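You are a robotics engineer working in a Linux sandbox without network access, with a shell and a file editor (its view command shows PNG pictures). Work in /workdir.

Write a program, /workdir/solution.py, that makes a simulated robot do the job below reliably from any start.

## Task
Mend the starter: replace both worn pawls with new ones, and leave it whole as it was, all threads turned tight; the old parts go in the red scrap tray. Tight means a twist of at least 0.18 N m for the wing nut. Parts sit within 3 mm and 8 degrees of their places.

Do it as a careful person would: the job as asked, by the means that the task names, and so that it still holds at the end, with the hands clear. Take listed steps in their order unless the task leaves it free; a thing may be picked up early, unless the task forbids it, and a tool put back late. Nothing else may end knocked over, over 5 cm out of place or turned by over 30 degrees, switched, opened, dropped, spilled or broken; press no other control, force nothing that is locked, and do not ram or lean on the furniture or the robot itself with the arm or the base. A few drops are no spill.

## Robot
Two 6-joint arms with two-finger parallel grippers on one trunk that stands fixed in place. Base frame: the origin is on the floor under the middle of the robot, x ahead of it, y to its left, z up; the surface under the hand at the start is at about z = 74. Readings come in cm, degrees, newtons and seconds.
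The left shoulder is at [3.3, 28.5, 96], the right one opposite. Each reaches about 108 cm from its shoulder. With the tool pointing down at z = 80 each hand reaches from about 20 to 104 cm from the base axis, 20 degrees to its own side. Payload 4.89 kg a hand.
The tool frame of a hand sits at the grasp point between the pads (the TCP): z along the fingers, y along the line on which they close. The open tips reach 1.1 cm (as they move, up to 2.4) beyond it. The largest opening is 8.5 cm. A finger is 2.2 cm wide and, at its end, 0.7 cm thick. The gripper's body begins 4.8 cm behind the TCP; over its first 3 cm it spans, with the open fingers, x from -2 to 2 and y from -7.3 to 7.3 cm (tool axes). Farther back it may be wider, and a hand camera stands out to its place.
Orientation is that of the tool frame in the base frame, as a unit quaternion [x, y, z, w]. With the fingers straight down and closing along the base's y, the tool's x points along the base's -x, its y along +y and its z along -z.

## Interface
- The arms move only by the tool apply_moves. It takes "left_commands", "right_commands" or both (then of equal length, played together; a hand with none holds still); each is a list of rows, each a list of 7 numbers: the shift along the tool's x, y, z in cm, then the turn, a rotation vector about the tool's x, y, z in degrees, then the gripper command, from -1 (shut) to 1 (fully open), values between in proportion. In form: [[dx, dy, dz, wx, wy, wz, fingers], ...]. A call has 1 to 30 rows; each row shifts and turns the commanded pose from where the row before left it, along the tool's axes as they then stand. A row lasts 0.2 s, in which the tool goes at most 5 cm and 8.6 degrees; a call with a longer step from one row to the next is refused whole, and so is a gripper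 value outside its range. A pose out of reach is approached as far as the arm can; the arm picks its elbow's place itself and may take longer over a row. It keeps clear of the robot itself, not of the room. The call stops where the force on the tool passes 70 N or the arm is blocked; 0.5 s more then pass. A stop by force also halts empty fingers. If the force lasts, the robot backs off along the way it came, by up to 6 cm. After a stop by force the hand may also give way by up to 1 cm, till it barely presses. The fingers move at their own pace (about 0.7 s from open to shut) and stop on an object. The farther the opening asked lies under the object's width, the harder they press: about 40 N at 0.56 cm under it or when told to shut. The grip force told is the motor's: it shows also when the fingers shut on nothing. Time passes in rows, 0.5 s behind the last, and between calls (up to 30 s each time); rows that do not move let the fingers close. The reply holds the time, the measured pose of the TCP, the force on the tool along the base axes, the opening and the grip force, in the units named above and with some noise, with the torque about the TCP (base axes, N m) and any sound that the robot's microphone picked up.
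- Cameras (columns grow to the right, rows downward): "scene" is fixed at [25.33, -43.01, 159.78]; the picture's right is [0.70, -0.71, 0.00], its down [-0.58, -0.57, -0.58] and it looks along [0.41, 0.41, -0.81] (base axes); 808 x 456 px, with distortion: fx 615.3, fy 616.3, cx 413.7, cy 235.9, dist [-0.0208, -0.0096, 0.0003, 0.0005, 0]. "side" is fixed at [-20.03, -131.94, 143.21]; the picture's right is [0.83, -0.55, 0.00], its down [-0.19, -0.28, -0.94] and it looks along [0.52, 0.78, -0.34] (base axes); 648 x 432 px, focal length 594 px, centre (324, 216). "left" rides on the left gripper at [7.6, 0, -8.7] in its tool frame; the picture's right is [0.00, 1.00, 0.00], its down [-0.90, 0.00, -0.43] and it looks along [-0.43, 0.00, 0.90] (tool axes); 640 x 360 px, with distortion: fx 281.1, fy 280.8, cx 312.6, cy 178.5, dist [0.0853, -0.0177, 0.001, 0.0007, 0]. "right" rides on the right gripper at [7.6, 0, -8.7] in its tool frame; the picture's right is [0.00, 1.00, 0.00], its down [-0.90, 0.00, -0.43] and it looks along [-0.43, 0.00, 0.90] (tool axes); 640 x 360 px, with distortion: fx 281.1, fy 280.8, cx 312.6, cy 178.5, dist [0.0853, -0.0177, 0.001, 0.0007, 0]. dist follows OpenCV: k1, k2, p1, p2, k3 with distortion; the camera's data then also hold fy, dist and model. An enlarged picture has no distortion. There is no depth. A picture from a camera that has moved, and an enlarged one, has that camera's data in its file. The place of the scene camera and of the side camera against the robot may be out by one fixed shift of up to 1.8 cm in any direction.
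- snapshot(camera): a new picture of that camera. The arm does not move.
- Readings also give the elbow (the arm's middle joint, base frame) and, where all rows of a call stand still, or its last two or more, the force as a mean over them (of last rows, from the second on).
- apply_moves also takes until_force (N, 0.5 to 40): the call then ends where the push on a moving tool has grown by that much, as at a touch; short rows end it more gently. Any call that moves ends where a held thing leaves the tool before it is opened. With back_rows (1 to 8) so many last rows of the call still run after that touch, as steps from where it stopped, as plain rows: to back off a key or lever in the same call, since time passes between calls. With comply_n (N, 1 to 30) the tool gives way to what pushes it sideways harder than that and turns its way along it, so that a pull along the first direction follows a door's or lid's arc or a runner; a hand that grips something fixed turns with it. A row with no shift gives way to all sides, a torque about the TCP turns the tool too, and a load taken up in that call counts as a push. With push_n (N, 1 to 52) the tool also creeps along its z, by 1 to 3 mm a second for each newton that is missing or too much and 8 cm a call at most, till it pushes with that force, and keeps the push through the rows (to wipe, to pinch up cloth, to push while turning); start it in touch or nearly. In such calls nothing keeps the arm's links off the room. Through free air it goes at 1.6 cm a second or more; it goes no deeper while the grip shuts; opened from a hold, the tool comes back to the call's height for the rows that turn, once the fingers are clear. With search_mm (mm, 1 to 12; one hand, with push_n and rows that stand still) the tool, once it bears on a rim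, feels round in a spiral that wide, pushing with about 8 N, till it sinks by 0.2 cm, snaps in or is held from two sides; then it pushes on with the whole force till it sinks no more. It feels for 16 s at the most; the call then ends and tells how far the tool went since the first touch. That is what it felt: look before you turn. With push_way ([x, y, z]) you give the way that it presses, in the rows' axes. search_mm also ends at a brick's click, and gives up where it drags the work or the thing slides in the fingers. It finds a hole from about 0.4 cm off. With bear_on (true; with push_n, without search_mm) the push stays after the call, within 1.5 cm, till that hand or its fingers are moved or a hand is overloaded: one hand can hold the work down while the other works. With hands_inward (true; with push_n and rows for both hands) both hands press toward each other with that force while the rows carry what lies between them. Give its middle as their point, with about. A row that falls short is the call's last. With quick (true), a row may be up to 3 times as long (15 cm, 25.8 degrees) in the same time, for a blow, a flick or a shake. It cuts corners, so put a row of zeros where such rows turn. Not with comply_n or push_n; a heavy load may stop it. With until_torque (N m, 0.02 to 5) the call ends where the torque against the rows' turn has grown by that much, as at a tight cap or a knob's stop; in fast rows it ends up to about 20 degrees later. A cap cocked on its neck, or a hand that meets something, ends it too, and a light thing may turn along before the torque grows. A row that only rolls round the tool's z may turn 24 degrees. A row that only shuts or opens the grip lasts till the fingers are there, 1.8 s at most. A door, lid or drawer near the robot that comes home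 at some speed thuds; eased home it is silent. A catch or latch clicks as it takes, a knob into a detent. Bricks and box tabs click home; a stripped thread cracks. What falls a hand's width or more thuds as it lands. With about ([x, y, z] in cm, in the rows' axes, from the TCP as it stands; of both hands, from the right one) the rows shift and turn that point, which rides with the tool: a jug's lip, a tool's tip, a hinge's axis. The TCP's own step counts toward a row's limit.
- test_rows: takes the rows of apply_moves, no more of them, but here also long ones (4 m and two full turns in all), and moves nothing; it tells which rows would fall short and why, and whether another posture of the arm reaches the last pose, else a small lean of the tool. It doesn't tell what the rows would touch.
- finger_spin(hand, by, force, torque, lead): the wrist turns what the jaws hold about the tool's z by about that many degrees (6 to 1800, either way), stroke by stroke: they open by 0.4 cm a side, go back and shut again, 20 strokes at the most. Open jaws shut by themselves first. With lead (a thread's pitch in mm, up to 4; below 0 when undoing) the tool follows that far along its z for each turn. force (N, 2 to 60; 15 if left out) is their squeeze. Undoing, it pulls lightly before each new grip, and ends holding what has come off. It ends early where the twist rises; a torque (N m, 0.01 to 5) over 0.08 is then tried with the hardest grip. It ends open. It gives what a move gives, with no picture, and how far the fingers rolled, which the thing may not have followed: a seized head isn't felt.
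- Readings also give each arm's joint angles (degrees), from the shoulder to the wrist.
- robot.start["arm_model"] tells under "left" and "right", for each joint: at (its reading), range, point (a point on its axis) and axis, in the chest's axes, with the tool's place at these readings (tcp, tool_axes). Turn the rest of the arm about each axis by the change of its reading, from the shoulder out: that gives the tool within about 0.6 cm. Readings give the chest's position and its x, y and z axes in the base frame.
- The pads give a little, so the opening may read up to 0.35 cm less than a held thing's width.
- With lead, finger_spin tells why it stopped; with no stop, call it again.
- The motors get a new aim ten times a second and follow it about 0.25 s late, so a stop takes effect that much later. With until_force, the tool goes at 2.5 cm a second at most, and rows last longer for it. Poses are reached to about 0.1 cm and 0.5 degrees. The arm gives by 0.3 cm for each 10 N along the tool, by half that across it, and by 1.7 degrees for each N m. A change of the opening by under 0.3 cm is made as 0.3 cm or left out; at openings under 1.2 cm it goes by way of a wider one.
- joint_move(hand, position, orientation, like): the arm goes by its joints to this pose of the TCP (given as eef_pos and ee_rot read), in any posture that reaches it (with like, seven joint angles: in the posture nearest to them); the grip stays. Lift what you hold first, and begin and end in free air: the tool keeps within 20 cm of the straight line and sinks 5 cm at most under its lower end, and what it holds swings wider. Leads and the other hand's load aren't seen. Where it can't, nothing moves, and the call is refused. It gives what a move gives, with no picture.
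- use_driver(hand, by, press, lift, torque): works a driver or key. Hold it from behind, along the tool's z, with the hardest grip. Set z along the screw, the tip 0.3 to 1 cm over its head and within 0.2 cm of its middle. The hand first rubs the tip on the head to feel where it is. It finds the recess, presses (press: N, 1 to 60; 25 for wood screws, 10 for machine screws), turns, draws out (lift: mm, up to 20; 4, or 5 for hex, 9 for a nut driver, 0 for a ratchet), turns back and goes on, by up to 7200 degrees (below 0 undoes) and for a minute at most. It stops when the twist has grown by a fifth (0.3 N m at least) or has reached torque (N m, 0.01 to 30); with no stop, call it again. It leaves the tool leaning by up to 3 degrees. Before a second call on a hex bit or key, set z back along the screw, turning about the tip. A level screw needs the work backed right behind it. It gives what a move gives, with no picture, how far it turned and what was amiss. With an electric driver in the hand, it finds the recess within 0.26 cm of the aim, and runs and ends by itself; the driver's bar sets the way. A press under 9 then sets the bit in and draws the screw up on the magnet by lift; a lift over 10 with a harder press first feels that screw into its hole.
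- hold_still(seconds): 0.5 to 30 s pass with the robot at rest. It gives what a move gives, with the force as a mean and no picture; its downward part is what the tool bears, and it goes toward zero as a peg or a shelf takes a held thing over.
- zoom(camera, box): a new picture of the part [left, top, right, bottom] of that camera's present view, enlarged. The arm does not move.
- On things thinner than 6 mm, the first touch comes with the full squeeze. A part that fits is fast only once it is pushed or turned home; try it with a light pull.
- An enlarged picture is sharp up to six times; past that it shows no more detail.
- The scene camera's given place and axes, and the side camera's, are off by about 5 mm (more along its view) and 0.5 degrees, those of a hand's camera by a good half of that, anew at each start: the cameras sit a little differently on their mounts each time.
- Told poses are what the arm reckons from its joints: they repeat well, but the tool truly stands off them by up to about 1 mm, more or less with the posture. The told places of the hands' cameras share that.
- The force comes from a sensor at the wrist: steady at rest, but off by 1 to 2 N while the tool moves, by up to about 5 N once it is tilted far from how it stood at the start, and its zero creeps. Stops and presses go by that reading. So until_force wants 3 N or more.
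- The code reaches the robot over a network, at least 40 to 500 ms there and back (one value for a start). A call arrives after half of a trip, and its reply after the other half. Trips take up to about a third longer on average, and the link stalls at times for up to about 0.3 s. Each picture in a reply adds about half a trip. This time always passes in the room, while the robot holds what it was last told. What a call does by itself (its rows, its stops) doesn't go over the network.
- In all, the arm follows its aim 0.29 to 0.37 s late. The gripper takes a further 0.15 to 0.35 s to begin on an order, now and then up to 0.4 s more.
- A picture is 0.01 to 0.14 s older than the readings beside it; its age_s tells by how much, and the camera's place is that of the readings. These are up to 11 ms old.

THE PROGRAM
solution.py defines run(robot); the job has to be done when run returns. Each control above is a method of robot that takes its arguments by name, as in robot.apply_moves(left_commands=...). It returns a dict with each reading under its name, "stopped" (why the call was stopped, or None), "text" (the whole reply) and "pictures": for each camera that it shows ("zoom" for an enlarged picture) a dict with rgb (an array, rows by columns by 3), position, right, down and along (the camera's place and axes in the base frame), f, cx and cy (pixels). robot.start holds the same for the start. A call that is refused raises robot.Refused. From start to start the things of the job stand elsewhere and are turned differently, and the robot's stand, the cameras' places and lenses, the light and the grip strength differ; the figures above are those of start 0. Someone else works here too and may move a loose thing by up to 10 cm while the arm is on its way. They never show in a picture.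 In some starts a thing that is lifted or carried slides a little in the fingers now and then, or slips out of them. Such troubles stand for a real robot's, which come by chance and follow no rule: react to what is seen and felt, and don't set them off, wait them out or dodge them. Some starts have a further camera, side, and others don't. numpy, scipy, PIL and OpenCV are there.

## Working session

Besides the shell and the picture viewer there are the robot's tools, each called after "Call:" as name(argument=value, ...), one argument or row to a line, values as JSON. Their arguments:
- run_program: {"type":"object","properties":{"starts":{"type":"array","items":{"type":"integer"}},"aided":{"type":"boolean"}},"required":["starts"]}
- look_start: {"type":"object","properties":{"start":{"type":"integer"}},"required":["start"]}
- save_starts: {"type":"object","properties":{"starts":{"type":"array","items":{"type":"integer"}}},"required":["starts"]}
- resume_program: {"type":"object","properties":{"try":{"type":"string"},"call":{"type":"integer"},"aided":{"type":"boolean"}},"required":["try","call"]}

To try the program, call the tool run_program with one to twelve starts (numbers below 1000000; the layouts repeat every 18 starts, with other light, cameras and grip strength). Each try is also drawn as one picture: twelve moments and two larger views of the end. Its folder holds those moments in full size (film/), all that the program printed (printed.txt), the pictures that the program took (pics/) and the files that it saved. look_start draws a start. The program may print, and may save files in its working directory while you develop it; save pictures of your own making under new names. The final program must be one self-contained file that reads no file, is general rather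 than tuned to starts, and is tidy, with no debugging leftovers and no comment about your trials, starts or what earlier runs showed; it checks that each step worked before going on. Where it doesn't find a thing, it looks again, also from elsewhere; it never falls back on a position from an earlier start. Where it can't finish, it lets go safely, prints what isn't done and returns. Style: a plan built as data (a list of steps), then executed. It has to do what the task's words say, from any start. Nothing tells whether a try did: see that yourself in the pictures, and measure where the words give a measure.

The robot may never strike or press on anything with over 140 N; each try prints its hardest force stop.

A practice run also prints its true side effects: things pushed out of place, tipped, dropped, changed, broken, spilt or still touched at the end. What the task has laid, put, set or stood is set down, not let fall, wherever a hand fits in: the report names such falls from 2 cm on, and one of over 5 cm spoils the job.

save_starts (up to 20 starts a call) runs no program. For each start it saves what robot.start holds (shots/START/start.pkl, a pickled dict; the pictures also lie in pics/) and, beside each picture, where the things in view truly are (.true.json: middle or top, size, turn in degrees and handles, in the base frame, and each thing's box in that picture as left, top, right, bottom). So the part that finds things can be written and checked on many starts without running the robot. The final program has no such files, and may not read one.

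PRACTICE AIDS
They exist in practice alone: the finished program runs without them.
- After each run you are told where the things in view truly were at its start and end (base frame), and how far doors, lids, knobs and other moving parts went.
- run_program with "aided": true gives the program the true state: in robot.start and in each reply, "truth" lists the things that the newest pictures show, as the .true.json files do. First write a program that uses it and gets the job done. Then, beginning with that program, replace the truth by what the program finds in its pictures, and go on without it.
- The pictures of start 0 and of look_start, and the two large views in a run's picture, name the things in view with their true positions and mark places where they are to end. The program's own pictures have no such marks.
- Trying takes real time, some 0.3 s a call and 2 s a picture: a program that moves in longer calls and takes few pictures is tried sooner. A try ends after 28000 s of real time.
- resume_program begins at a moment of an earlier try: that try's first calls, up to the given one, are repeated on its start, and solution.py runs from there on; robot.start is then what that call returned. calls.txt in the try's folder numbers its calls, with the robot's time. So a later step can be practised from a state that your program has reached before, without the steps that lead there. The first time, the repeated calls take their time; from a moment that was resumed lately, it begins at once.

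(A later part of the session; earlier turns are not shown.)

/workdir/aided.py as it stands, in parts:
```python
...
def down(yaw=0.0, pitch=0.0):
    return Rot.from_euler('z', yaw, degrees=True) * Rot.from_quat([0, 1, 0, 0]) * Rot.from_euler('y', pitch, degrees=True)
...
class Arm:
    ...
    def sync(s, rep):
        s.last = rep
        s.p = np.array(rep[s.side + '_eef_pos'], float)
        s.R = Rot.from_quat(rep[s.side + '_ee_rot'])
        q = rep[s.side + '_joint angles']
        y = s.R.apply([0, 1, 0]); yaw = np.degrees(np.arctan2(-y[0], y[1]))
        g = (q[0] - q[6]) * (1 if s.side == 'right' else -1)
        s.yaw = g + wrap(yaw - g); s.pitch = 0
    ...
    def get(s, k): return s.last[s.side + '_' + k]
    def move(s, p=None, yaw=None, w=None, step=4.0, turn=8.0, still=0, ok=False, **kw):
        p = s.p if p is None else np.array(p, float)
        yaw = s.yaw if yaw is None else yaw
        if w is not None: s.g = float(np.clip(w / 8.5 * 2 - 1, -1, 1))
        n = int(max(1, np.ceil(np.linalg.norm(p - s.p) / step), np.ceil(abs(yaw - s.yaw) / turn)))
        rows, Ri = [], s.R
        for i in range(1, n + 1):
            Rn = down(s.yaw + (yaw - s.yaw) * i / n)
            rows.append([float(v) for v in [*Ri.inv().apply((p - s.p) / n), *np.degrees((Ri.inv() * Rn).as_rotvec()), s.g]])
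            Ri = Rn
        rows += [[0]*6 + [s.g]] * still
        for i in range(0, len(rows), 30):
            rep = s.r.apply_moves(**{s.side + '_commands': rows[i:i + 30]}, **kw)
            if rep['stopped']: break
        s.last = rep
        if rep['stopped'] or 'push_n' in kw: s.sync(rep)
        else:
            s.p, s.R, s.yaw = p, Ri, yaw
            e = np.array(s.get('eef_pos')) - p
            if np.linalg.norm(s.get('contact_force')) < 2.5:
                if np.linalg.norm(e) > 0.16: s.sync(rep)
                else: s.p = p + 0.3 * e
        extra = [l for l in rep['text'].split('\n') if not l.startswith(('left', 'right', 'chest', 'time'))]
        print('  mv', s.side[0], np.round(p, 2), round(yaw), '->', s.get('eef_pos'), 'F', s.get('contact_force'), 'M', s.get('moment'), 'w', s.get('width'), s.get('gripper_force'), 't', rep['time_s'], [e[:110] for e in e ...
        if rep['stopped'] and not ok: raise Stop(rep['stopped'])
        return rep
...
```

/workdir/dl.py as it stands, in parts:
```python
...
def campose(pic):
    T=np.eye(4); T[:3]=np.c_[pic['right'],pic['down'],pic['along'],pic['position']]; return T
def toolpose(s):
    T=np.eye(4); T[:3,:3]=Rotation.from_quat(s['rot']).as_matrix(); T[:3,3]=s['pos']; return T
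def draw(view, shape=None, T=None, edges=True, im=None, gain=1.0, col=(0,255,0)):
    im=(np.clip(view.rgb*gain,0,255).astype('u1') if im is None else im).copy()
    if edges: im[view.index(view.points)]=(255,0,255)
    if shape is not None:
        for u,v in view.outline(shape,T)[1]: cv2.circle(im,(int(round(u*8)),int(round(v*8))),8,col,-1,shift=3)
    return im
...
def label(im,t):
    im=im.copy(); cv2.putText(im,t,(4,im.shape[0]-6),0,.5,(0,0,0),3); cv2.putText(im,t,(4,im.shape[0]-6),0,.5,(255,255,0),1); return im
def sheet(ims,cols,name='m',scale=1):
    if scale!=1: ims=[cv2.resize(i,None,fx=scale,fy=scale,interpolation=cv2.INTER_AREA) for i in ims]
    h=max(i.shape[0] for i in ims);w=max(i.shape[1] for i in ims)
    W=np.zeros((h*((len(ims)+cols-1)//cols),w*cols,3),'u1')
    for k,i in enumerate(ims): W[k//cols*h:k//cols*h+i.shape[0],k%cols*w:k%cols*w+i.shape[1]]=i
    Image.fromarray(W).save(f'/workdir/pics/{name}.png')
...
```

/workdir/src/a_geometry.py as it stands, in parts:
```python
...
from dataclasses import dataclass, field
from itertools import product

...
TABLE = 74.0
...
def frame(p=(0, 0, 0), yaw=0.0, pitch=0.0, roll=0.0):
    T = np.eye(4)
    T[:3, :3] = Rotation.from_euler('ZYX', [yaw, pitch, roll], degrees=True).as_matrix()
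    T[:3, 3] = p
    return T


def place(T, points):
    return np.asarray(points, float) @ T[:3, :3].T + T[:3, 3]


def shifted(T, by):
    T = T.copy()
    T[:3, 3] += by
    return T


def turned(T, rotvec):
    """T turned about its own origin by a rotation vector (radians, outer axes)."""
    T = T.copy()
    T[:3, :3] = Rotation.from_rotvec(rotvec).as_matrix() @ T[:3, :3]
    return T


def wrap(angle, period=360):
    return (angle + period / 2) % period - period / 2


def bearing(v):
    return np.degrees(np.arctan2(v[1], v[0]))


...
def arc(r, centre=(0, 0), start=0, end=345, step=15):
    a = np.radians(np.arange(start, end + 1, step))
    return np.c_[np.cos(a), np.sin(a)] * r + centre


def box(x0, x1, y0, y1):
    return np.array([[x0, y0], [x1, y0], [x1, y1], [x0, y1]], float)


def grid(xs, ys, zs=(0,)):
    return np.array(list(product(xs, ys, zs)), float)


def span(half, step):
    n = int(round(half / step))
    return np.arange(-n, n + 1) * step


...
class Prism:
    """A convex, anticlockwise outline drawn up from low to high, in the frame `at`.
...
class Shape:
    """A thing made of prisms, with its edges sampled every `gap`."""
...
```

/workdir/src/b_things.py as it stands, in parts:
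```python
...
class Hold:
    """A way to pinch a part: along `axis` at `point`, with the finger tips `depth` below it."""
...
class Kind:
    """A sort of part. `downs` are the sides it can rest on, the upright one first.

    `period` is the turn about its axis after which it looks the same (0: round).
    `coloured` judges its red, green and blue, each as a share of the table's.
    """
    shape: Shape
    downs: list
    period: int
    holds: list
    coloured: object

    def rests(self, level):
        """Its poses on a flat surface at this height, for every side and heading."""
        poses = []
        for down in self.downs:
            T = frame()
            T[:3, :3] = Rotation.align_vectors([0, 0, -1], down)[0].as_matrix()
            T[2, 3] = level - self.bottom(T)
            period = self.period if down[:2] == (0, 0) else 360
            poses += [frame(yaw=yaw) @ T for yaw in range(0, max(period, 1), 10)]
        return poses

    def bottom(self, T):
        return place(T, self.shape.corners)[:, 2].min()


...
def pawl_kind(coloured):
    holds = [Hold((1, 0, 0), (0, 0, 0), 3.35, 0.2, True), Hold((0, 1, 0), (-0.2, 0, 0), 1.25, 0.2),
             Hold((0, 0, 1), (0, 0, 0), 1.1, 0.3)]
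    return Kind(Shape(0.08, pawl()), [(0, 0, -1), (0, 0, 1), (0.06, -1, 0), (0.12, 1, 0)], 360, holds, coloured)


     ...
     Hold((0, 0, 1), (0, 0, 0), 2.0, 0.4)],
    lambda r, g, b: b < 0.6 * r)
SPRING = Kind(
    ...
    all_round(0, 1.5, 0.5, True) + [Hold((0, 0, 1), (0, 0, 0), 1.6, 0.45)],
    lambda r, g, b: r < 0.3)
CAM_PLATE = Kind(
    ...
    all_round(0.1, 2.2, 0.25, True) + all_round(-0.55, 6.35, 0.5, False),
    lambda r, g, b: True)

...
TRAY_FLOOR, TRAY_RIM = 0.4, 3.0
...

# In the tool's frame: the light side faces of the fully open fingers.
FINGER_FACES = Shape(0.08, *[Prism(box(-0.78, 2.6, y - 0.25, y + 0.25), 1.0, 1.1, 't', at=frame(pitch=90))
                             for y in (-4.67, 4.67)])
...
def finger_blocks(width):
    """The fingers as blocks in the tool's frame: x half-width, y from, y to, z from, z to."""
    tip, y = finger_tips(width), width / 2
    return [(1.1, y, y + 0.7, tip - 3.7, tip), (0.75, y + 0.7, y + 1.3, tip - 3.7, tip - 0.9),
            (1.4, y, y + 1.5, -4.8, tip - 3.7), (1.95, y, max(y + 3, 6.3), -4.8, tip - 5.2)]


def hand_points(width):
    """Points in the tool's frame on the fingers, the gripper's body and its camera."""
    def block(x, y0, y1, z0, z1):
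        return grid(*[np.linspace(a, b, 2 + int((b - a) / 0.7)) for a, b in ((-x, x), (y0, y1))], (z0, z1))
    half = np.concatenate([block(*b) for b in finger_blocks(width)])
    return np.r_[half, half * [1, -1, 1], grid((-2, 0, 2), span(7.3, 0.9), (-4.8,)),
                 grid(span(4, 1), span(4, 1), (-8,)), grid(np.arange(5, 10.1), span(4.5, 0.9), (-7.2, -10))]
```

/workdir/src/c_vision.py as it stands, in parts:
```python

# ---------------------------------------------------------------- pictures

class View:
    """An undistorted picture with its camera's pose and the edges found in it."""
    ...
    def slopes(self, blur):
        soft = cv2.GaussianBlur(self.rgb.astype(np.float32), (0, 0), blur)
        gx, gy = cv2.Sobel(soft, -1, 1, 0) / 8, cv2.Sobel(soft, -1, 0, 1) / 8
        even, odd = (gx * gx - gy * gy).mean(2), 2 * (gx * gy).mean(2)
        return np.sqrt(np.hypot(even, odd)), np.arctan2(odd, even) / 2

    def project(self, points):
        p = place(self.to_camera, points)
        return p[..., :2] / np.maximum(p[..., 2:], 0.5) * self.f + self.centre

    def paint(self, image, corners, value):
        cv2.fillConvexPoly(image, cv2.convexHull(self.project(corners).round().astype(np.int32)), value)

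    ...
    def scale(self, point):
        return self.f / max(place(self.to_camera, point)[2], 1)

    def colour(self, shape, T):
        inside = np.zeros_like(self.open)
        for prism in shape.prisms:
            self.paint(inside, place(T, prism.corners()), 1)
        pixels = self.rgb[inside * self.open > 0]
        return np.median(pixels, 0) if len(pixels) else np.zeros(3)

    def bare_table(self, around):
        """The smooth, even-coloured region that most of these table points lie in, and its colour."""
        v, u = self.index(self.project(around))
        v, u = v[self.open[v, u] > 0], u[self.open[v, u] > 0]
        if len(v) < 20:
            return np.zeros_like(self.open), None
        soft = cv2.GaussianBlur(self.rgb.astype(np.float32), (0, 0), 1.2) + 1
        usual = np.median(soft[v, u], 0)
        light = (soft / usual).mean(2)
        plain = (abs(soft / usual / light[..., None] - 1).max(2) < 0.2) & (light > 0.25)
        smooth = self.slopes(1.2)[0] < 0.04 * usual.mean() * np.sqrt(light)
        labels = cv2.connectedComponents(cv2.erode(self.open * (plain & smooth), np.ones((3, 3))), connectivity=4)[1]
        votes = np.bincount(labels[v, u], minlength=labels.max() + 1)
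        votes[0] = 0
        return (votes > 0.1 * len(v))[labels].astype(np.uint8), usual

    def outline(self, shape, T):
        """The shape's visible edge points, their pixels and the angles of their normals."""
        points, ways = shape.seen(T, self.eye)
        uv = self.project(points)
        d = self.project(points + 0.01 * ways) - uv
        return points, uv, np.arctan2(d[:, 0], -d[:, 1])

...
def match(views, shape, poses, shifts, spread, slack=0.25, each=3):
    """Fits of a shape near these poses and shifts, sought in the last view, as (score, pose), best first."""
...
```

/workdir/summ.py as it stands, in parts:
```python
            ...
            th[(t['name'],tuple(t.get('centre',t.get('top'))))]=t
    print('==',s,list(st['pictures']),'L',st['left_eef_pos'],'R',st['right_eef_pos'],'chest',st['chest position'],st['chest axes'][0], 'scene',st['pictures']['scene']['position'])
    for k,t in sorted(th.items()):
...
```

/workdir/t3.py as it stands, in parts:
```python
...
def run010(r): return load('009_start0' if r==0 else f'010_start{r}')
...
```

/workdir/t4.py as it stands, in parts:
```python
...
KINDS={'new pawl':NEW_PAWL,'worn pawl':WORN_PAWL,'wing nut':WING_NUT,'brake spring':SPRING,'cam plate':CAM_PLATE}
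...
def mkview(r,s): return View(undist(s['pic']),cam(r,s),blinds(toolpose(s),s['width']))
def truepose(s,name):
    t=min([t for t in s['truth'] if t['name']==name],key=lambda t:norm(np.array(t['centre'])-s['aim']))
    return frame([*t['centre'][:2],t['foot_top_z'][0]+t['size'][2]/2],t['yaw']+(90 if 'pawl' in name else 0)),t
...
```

View /workdir/pics/m.png

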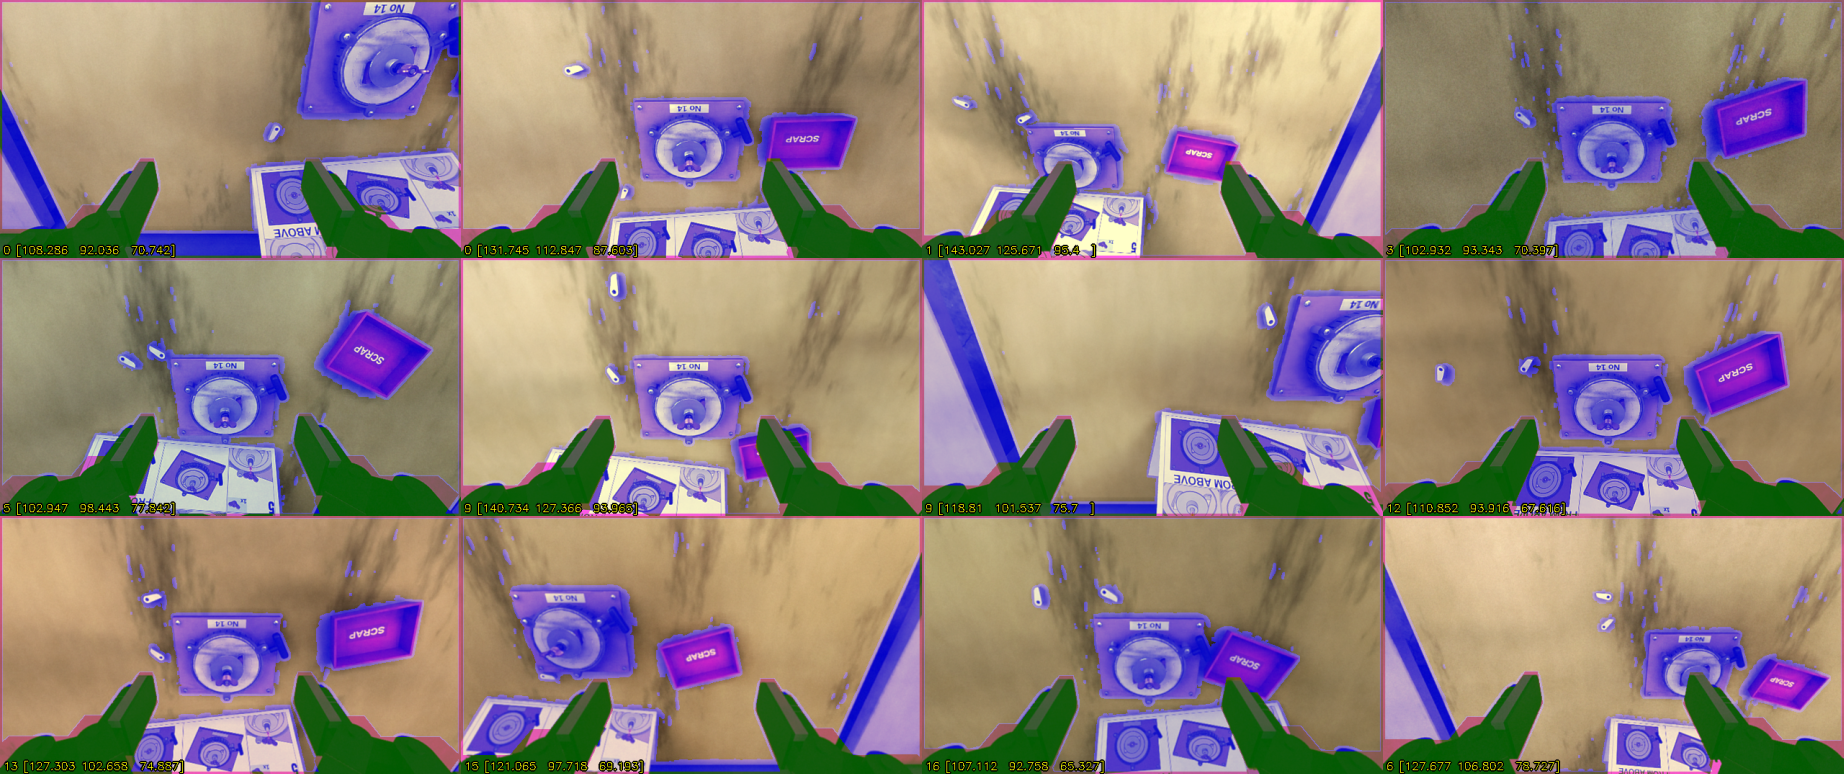

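```bash
cd /workdir && cat > src/d_arm.py <<'EOF'


# ---------------------------------------------------------------- one arm

class Trouble(Exception):
    """Something went wrong that another go may mend."""


class Stuck(Exception):
    """The job can't be finished."""


def tool_pose(p, yaw, lean=0.0):
    """The tool pointing down. At yaw 0 its camera is on the robot's side; a positive lean raises the camera."""
    return frame(p, yaw, 180 + lean)


def upright_lean(held):
    """The lean of the tool that stands a part, given in the tool's frame, upright."""
    return np.degrees(np.arctan2(held[0, 2], -held[2, 2]))


class Arm:
    HAND, WRIST, OFFSET, STRETCH, ROLL = 24.2, 10.0, 13.3, 81.0, 170

    def __init__(self, robot, side):
        self.robot, self.side, self.inward = robot, side, 1 if side == 'right' else -1
        self.shoulder = np.add(robot.start['chest position'], robot.start['arm_model'][side]['point'][0])
        self.standby = tool_pose(self.shoulder + (39, 0, 7), 0)
        self.note(robot.start)
        self.pose, self.opening = self.measured, 8.5
        self.lens = robot.start['pictures'][side]
        camera = frame()
        camera[:3] = np.transpose([self.lens[k] for k in ('right', 'down', 'along', 'position')])
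        camera[:3, :3] = Rotation.from_matrix(camera[:3, :3]).as_matrix()
        self.mount = inv(self.measured) @ camera

    def note(self, reply):
        self.measured = frame(reply[self.side + '_eef_pos'])
        self.measured[:3, :3] = Rotation.from_quat(reply[self.side + '_ee_rot']).as_matrix()
        self.width, self.twist = reply[self.side + '_width'], reply[self.side + '_moment'][2]

    # What the arm can reach

    def heading(self, point):
        d = np.subtract(point[:2], self.shoulder[:2])
        return bearing(d) - self.inward * np.degrees(np.arcsin(min(self.OFFSET / norm(d), 1)))

    def angles(self, T):
        """Yaw and lean of a tool pose, the yaw wound as the wrist has to turn."""
        heading = self.heading(T[:3, 3])
        yaw = heading + wrap(bearing(T[:3, 1]) - 90 - heading)
        z = (frame(yaw=-yaw) @ T)[:3, 2]
        return yaw, np.degrees(np.arctan2(-z[0], -z[2]))

    def wrist(self, T):
        """The middles of the wrist's three joints, and the hand's roll."""
        last = T[:3, 3] - self.HAND * T[:3, 2]
        heading = np.radians(self.heading(last))
        across = np.array([-np.sin(heading), np.cos(heading), 0])
        ahead = np.cross(T[:3, 2], across)
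        ahead /= norm(ahead)
        middle = last - self.WRIST * ahead
        return np.array([middle - self.inward * self.OFFSET * across, middle, last]), bearing(-ahead @ T[:3, :2])

    def reaches(self, T):
        joints, roll = self.wrist(T)
        askew = abs((joints[1] - joints[0]) @ T[:3, 2]) / self.OFFSET
        return 28 < norm(joints[0] - self.shoulder) < self.STRETCH and abs(roll) < self.ROLL and askew < 0.93

    def within_reach(self, T):
        """The pose, drawn back toward the shoulder as far as the arm needs."""
        back = (self.shoulder - T[:3, 3]) * (1, 1, 0)
        poses = [shifted(T, back / norm(back) * d) for d in range(40)]
        return next((pose for pose in poses if self.reaches(pose)), T)

    def wrist_points(self, T):
        middles = np.r_[self.wrist(T)[0], place(T, [(0, 0, -16)])]
        return (middles[:, None] + np.c_[arc(6.5, step=45), np.full(8, -5.5)]).reshape(-1, 3)

    # Moving

    def play(self, rows, **options):
        """Run rows of six numbers at the present opening; tell whether a touch or a twist stopped them."""
        grip = float(np.clip(self.opening / 4.25 - 1, -1, 1))
        rows = [[*map(float, row), grip] for row in rows]
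        for first in range(0, len(rows), 30):
            reply = self.robot.apply_moves(**{self.side + '_commands': rows[first:first + 30]}, **options)
            self.note(reply)
            if reply['stopped']:
                break
        stopped = reply['stopped']
        off = (self.measured - self.pose)[:3, 3]
        swing = np.degrees(Rotation.from_matrix((inv(self.pose) @ self.measured)[:3, :3]).magnitude())
        loose = stopped or 'push_n' in options
        self.pose = self.measured if loose or norm(off) > 0.16 or swing > 0.8 else shifted(self.pose, 0.3 * off)
        if stopped and 'left the tool' in stopped:
            raise Trouble('it slipped out of the fingers')
        if stopped and not options:
            raise Trouble(stopped)
        if not loose and (norm(off) > 1.2 or swing > 6):
            raise Trouble('the arm fell short')
        return bool(stopped)

    def follow(self, poses, **options):
        rows = []
        for pose in poses:
            step, self.pose = inv(self.pose) @ pose, pose
            rows.append([*step[:3, 3], *Rotation.from_matrix(step[:3, :3]).as_rotvec(degrees=True)])
        return self.play(rows, **options)

    def move(self, target, step=2.5, **options):
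        """Go straight to a pose, `step` cm a row."""
        a, b = (np.r_[T[:3, 3], self.angles(T)] for T in (self.pose, target))
        count = int(max(norm((b - a)[:3]) / step, norm((b - a)[3:]) / 7.5)) + 1
        return self.follow([tool_pose(v[:3], *v[3:]) for v in np.linspace(a, b, count + 1)[1:]], **options)

    def rise(self, by, step=1.5, **options):
        return self.move(shifted(self.pose, (0, 0, by)), step, **options)

    def roll(self, angle, step=23.0, **options):
        """Turn the hand about its own axis, anticlockwise as seen from above."""
        count = int(abs(angle) / step) + 1
        self.pose = self.pose @ frame(yaw=-angle)
        return self.play([[0, 0, 0, 0, 0, -angle / count]] * count, **options)

    def rest(self, rows=1, **options):
        return self.play([[0] * 6] * rows, **options)

    def grip(self, opening):
        if abs(opening - self.opening) > 0.05:
            self.opening = opening
            self.rest(2)

    # Seeing

    def look(self, point=None, half=4.0, hidden=(), fingers=True):
        """A view of `half` cm above and below a point, or of all that the hand's camera sees."""
        camera, size = self.measured @ self.mount, np.array(self.lens['rgb'].shape[1::-1])
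        middle, reach = size / 2, size / 2
        if point is not None:
            p = place(inv(camera), point)
            depth = max(p[2], 5)
            reach = size / size[1] * np.clip(self.lens['f'] * half / depth, size[1] / 12, size[1] / 2)
            ray = np.clip(p[:2] / depth, -1.2, 1.2)
            ray = ray * (1 + self.lens.get('dist', [0])[0] * ray @ ray)
            middle = np.clip(ray * self.lens['f'] + (self.lens['cx'], self.lens['cy']), reach, size - reach)
        reply = self.robot.zoom(camera=self.side, box=np.r_[middle - reach, middle + reach].clip(0, None).tolist())
        blinds = [place(self.measured, grid((-x, x), (side * y0, side * y1), (z0, z1)))
                  for x, y0, y1, z0, z1 in finger_blocks(self.width) for side in (1, -1) if fingers]
        return View(reply['pictures']['zoom'], camera, [*blinds, *hidden])

    def calibrate(self):
        """Find how the camera truly sits by looking at the open fingers; tell whether they were made out."""
        self.grip(8.5)
        views = [self.look(place(self.measured, (1, y, -0.7)), 2.2, fingers=False) for y in (4.5, -4.5)]
        score, T = match(views, FINGER_FACES, [self.measured @ frame((0, 0, z)) for z in span(0.8, 0.2)],
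                         grid(span(0.9, 0.06), span(0.9, 0.06)), (0.5, 0.5, 0.5, 0.3, 0.3, 0.3), 0.12, each=9)[0]
        if score > 0.82:
            self.mount = inv(T) @ self.measured @ self.mount
        return score > 0.82
EOF
cat > src/e_bench.py <<'EOF'


# ---------------------------------------------------------------- the bench as a map

class Ground:
    """The height of what stands on the table, on a fine grid."""
    CORNER, CELL, CELLS = np.array([20.0, -70.0]), 0.1, (1100, 1400)

    def __init__(self, things, base=None):
        self.heights = np.full(self.CELLS, TABLE, np.float32) if base is None else base.copy()
        self.spread = {}
        solids = [place(T, prism.corners()) for shape, T in things for prism in shape.prisms]
        for corners in sorted(solids, key=lambda corners: corners[:, 2].max()):
            outline = cv2.convexHull(np.transpose(self.index(corners)[::-1]).astype(np.int32))
            cv2.fillConvexPoly(self.heights, outline, float(corners[:, 2].max()))

    @classmethod
    def index(cls, points):
        cells = ((np.asarray(points)[..., :2] - cls.CORNER) / cls.CELL).round().astype(int)
        return tuple(np.moveaxis(cells.clip(0, np.subtract(cls.CELLS, 1)), -1, 0))

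    def height(self, points, margin=0.0):
        """The greatest height within the margin of each point."""
        if margin not in self.spread:
            disc = cv2.getStructuringElement(cv2.MORPH_ELLIPSE, (2 * round(margin / self.CELL) + 1,) * 2)
            self.spread[margin] = cv2.dilate(self.heights, disc)
        return self.spread[margin][self.index(points)]

    def clearance(self, points, margin):
        return (points[..., 2] - self.height(points, margin)).min(-1)

    def levels(self, point, reach):
        """Heights on which a part near this point could rest, each with the shifts that lead there."""
        shifts = grid(span(reach, 0.2), span(reach, 0.2))
        under, near = self.height(point + shifts), self.height(point + shifts, 1.0)
        values, counts = np.unique(under.round(1), return_counts=True)
        return [(level, shifts[(under < level + 0.6) & (near > level - 0.1)])
                for level in values[(counts > 40) & (values < TABLE + 6)]]


def chart(views, things, around):
    """Where the views show bare table, and heights that stand in for the large unknown things."""
    step = 5
    cells = Ground.CORNER + Ground.CELL * step * (np.stack(np.indices(np.divide(Ground.CELLS, step).astype(int)), -1) + 0.5)
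    points = np.dstack([cells, np.full(cells.shape[:2], TABLE)])
    bare, covered = np.zeros((2, *cells.shape[:2]), np.uint8)
    for view in views:
        table, index = view.bare_table(around), view.index(view.project(points))
        if table.any():
            bare |= table[index]
            covered |= (view.open & ~view.silhouettes(things))[index]
    disc = cv2.getStructuringElement(cv2.MORPH_ELLIPSE, (13, 13))
    large = cv2.morphologyEx(covered & ~bare, cv2.MORPH_OPEN, disc)
    inside = cv2.distanceTransform(large, cv2.DIST_L2, 3) * step * Ground.CELL
    free = cv2.morphologyEx(bare, cv2.MORPH_CLOSE, disc) & ~large
    return [cv2.resize(layer, Ground.CELLS[::-1], interpolation=cv2.INTER_NEAREST)
            for layer in (free, TABLE + np.minimum(2 * inside, 27))]


def route(arm, target, points, ground, floor, gap, margin, vias):
    """The lowest way of tool poses to above the target that keeps the points (tool frame) clear."""
    start = arm.pose
    a, b = np.array(arm.angles(start)), np.array(arm.angles(target))
    ways = []
    for via, (begin, end) in product([[], *([v] for v in vias)], ((0, 1), (0, 0.5), (0.5, 1))):
        stops = np.array([start[:2, 3], *via, target[:2, 3]])
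        run = np.r_[0, (norm(np.diff(stops, axis=0), axis=1) + 1e-6).cumsum()]
        count = 2 * (int(max(run[-1] / 2.4, norm(b - a) / 7.5 / (end - begin))) + 1)
        s = np.linspace(0, 1, count + 1)
        yaw, lean = (a + np.clip((s[:, None] - begin) / (end - begin), 0, 1) * (b - a)).T
        poses = np.tile(np.eye(4), (count + 1, 1, 1))
        poses[:, :3, :3] = Rotation.from_euler('ZY', np.c_[yaw, 180 + lean], degrees=True).as_matrix()
        poses[:, :2, 3] = np.transpose([np.interp(s * run[-1], run, c) for c in stops.T])
        swept = points @ poses[:, :3, :3].transpose(0, 2, 1) + poses[:, None, :3, 3]
        need = (np.maximum(ground.height(swept, margin), floor) - swept[..., 2]).max(1) + gap
        need = np.maximum(need, min(start[2, 3], target[2, 3]))
        apart = abs(np.arange(count + 1) - np.arange(count + 1)[:, None])
        poses[:, 2, 3] = np.max([(need - 1.2 * (apart - 1).clip(0)).max(1),
                                 start[2, 3] - 1.2 * apart[0], target[2, 3] - 1.2 * apart[-1]], 0)
        ways.append(((poses[:, 2, 3] - TABLE).sum(), poses[::2]))
    ways = [poses for _, poses in sorted(ways, key=lambda way: way[0])]
    return next((poses for poses in ways if all(map(arm.reaches, poses[1:]))), ways[0])
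EOF
python - <<'EOF'
s=open('/workdir/src/c_vision.py').read()
s=s.replace('''that most of these table points lie in, and its colour."""''','''that most of these table points lie in."""''')
s=s.replace("return np.zeros_like(self.open), None","return np.zeros_like(self.open)").replace(".astype(np.uint8), usual",".astype(np.uint8)")
s=s.replace('''    def colour(self, shape, T):
        inside = np.zeros_like(self.open)
        for prism in shape.prisms:
            self.paint(inside, place(T, prism.corners()), 1)
        pixels = self.rgb[inside * self.open > 0]
        return np.median(pixels, 0) if len(pixels) else np.zeros(3)
''','''    def silhouettes(self, things):
        inside = np.zeros_like(self.open)
        for shape, T in things:
            for prism in shape.prisms:
                self.paint(inside, place(T, prism.corners()), 1)
        return inside

    def colour(self, shape, T):
        pixels = self.rgb[self.silhouettes([(shape, T)]) & self.open > 0]
        return np.median(pixels, 0) if len(pixels) else np.zeros(3)
''')
s=s.replace('''    def outline(self, shape, T):''','''    def islands(self, things, around):
        """Where small, sharply outlined things lie on the bare table, the known things left out."""
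        table = self.bare_table(around)
        rest = self.open & ~table & ~cv2.dilate(self.silhouettes(things), np.ones((5, 5)))
        count, labels, stats, middles = cv2.connectedComponentsWithStats(rest)
        slope, found = self.slopes(1.2)[0], []
        for k in range(1, count if table.any() else 0):
            ray = self.camera[:3, :3] @ np.r_[(middles[k] - self.centre) / self.f, 1]
            point = self.eye + ray * (TABLE + 0.6 - self.eye[2]) / min(ray[2], -0.1)
            if 1 < stats[k, cv2.CC_STAT_AREA] / self.scale(point) ** 2 < 70:
                found.append((slope[labels == k].max() / self.rgb[table > 0].mean(), point))
        return [point for contrast, point in sorted(found, key=lambda item: -item[0]) if contrast > 0.07]

    def outline(self, shape, T):''')
open('/workdir/src/c_vision.py','w').write(s)
s=open('/workdir/src/b_things.py').read()
s=s.replace("`coloured` judges its red, green and blue, each as a share of the table's.","`coloured` tells whether a red, green and blue may be its colour.")
s=s.replace("lambda r, g, b: b < 0.6 * r)","lambda r, g, b: b < 0.4 * r)").replace("lambda r, g, b: r < 0.3)","lambda r, g, b: r < 50 and r < 1.4 * g + 4)").replace("lambda r, g, b: True)","lambda r, g, b: r < 1.4 * g)")
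s=s.replace("Hold((1, 0, 0), (0, 0, 0), 3.35, 0.2, True), Hold((0, 1, 0), (-0.2, 0, 0), 1.25, 0.2)","Hold((1, 0, 0), (0, 0, 0), 3.35, 0.16, True), Hold((0, 1, 0), (-0.2, 0, 0), 1.25, 0.2)")
s=s.replace('''
# In the tool's frame: the light''','''TRAY_WALLS = Shape(1, Prism(box(-7.5, 7.5, -5.5, 5.5), 0, TRAY_FLOOR, ''),
                   *[Prism(wall, 0, TRAY_RIM, '', at=frame(yaw=yaw))
                     for wall in (box(7.1, 7.5, -5.5, 5.5), box(-7.5, 7.5, 5.1, 5.5)) for yaw in (0, 180)])

# In the tool's frame: the light''')
s=s.replace("def hand_points(width):","@lru_cache\ndef hand_points(width):")
open('/workdir/src/b_things.py','w').write(s)
s=open('/workdir/src/a_geometry.py').read()
s=s.replace("from itertools import","from functools import lru_cache\nfrom itertools import")
open('/workdir/src/a_geometry.py','w').write(s)
EOF
cat > t10.py <<'EOF'
from t4 import *
R={}; worst={}
for r in (0,1,2,3,4,5,6,9,12):
  for s in run010(r):
    if ':' not in s['tag'] or (r,s['side']) not in cal: continue
    a,name=s['tag'].split(':')
    if a not in ('arrived','above','lifted') or not any(t['name']==name for t in s['truth']): continue
    T,t=truepose(s,name)
    if t['tilt']>3 or norm(T[:2,3]-s['aim'][:2])>1: continue
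    v=mkview(r,s); k=KINDS[name]; tool=toolpose(s)
    s1,A=match([v],k.shape,[T],grid((0,),(0,)),(.1,.1,.03,1,1,4),.2)[0]
    s2,B=match([v],k.shape,[turned(T,tool[:3,1]*np.radians(q)) for q in span(40,10)],grid((0,),(0,),span(1.2,.1)),(.25,.25,.25,8,8,8))[0]
    loc=lambda P:[*(tool[:3,:3].T@(P-T)[:3,3]),upright_lean(inv(tool)@P)]
    R.setdefault(name,[]).append([s1,s2,s2-s1,*loc(A),*loc(B)])
    if s1<worst.get(name,(9,))[0]: worst[name]=(s1,label(draw(v,k.shape,A,gain=1.5),f'{r} {s["tag"]} {s1:.2f} {s2:.2f}'))
for k,a in R.items():
    a=np.array(a); print(k,len(a),'min',a[:,:2].min(0),'\n  mean',a.mean(0),'\n  std ',a.std(0),'\n  max ',abs(a).max(0))
sheet([w[1] for w in worst.values()],5,scale=.6)
EOF
python t10.py
```

```text
wing nut 32 min [0.778 0.892] 
  mean [ 0.907  0.953  0.046 -0.029 -0.024 -0.003 -0.25   0.005 -0.025 -0.055 -1.167] 
  std  [0.04  0.022 0.031 0.045 0.036 0.003 0.209 0.028 0.037 0.069 0.541] 
  max  [0.977 0.982 0.181 0.164 0.102 0.01  0.741 0.068 0.103 0.213 2.556]
brake spring 27 min [0.317 0.478] 
  mean [ 0.701  0.817  0.116 -0.028  0.002 -0.008 -0.029  0.084  0.003 -0.17  -3.729] 
  std  [ 0.18   0.148  0.073  0.051  0.042  0.005  0.187  0.062  0.046  0.123 10.529] 
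  max  [ 0.938  1.     0.307  0.098  0.09   0.016  0.455  0.309  0.098  0.525 27.782]
cam plate 31 min [0.836 0.864] 
  mean [ 0.913  0.934  0.021 -0.005 -0.018  0.002 -0.53  -0.014 -0.019  0.005 -0.801] 
  std  [0.029 0.025 0.024 0.046 0.034 0.008 0.218 0.042 0.036 0.046 0.2  ] 
  max  [0.96  0.972 0.062 0.125 0.079 0.022 0.941 0.119 0.082 0.111 1.254]
worn pawl 28 min [0.832 0.832] 
  mean [ 0.908  0.925  0.017 -0.005  0.007  0.002 -0.032 -0.019  0.01   0.021  0.131] 
  std  [0.038 0.037 0.012 0.05  0.038 0.005 0.132 0.03  0.041 0.052 0.744] 
  max  [0.976 0.976 0.05  0.11  0.076 0.013 0.281 0.065 0.092 0.124 1.543]
new pawl 34 min [0.805 0.682] 
  mean [ 0.924  0.942  0.018 -0.025 -0.024 -0.001  0.044 -0.018 -0.021 -0.021  1.165] 
  std  [0.053 0.064 0.033 0.05  0.048 0.004 0.197 0.035 0.046 0.091 6.599] 
  max  [ 0.977  0.988  0.155  0.115  0.13   0.009  0.403  0.073  0.128  0.43  38.89 ]
```

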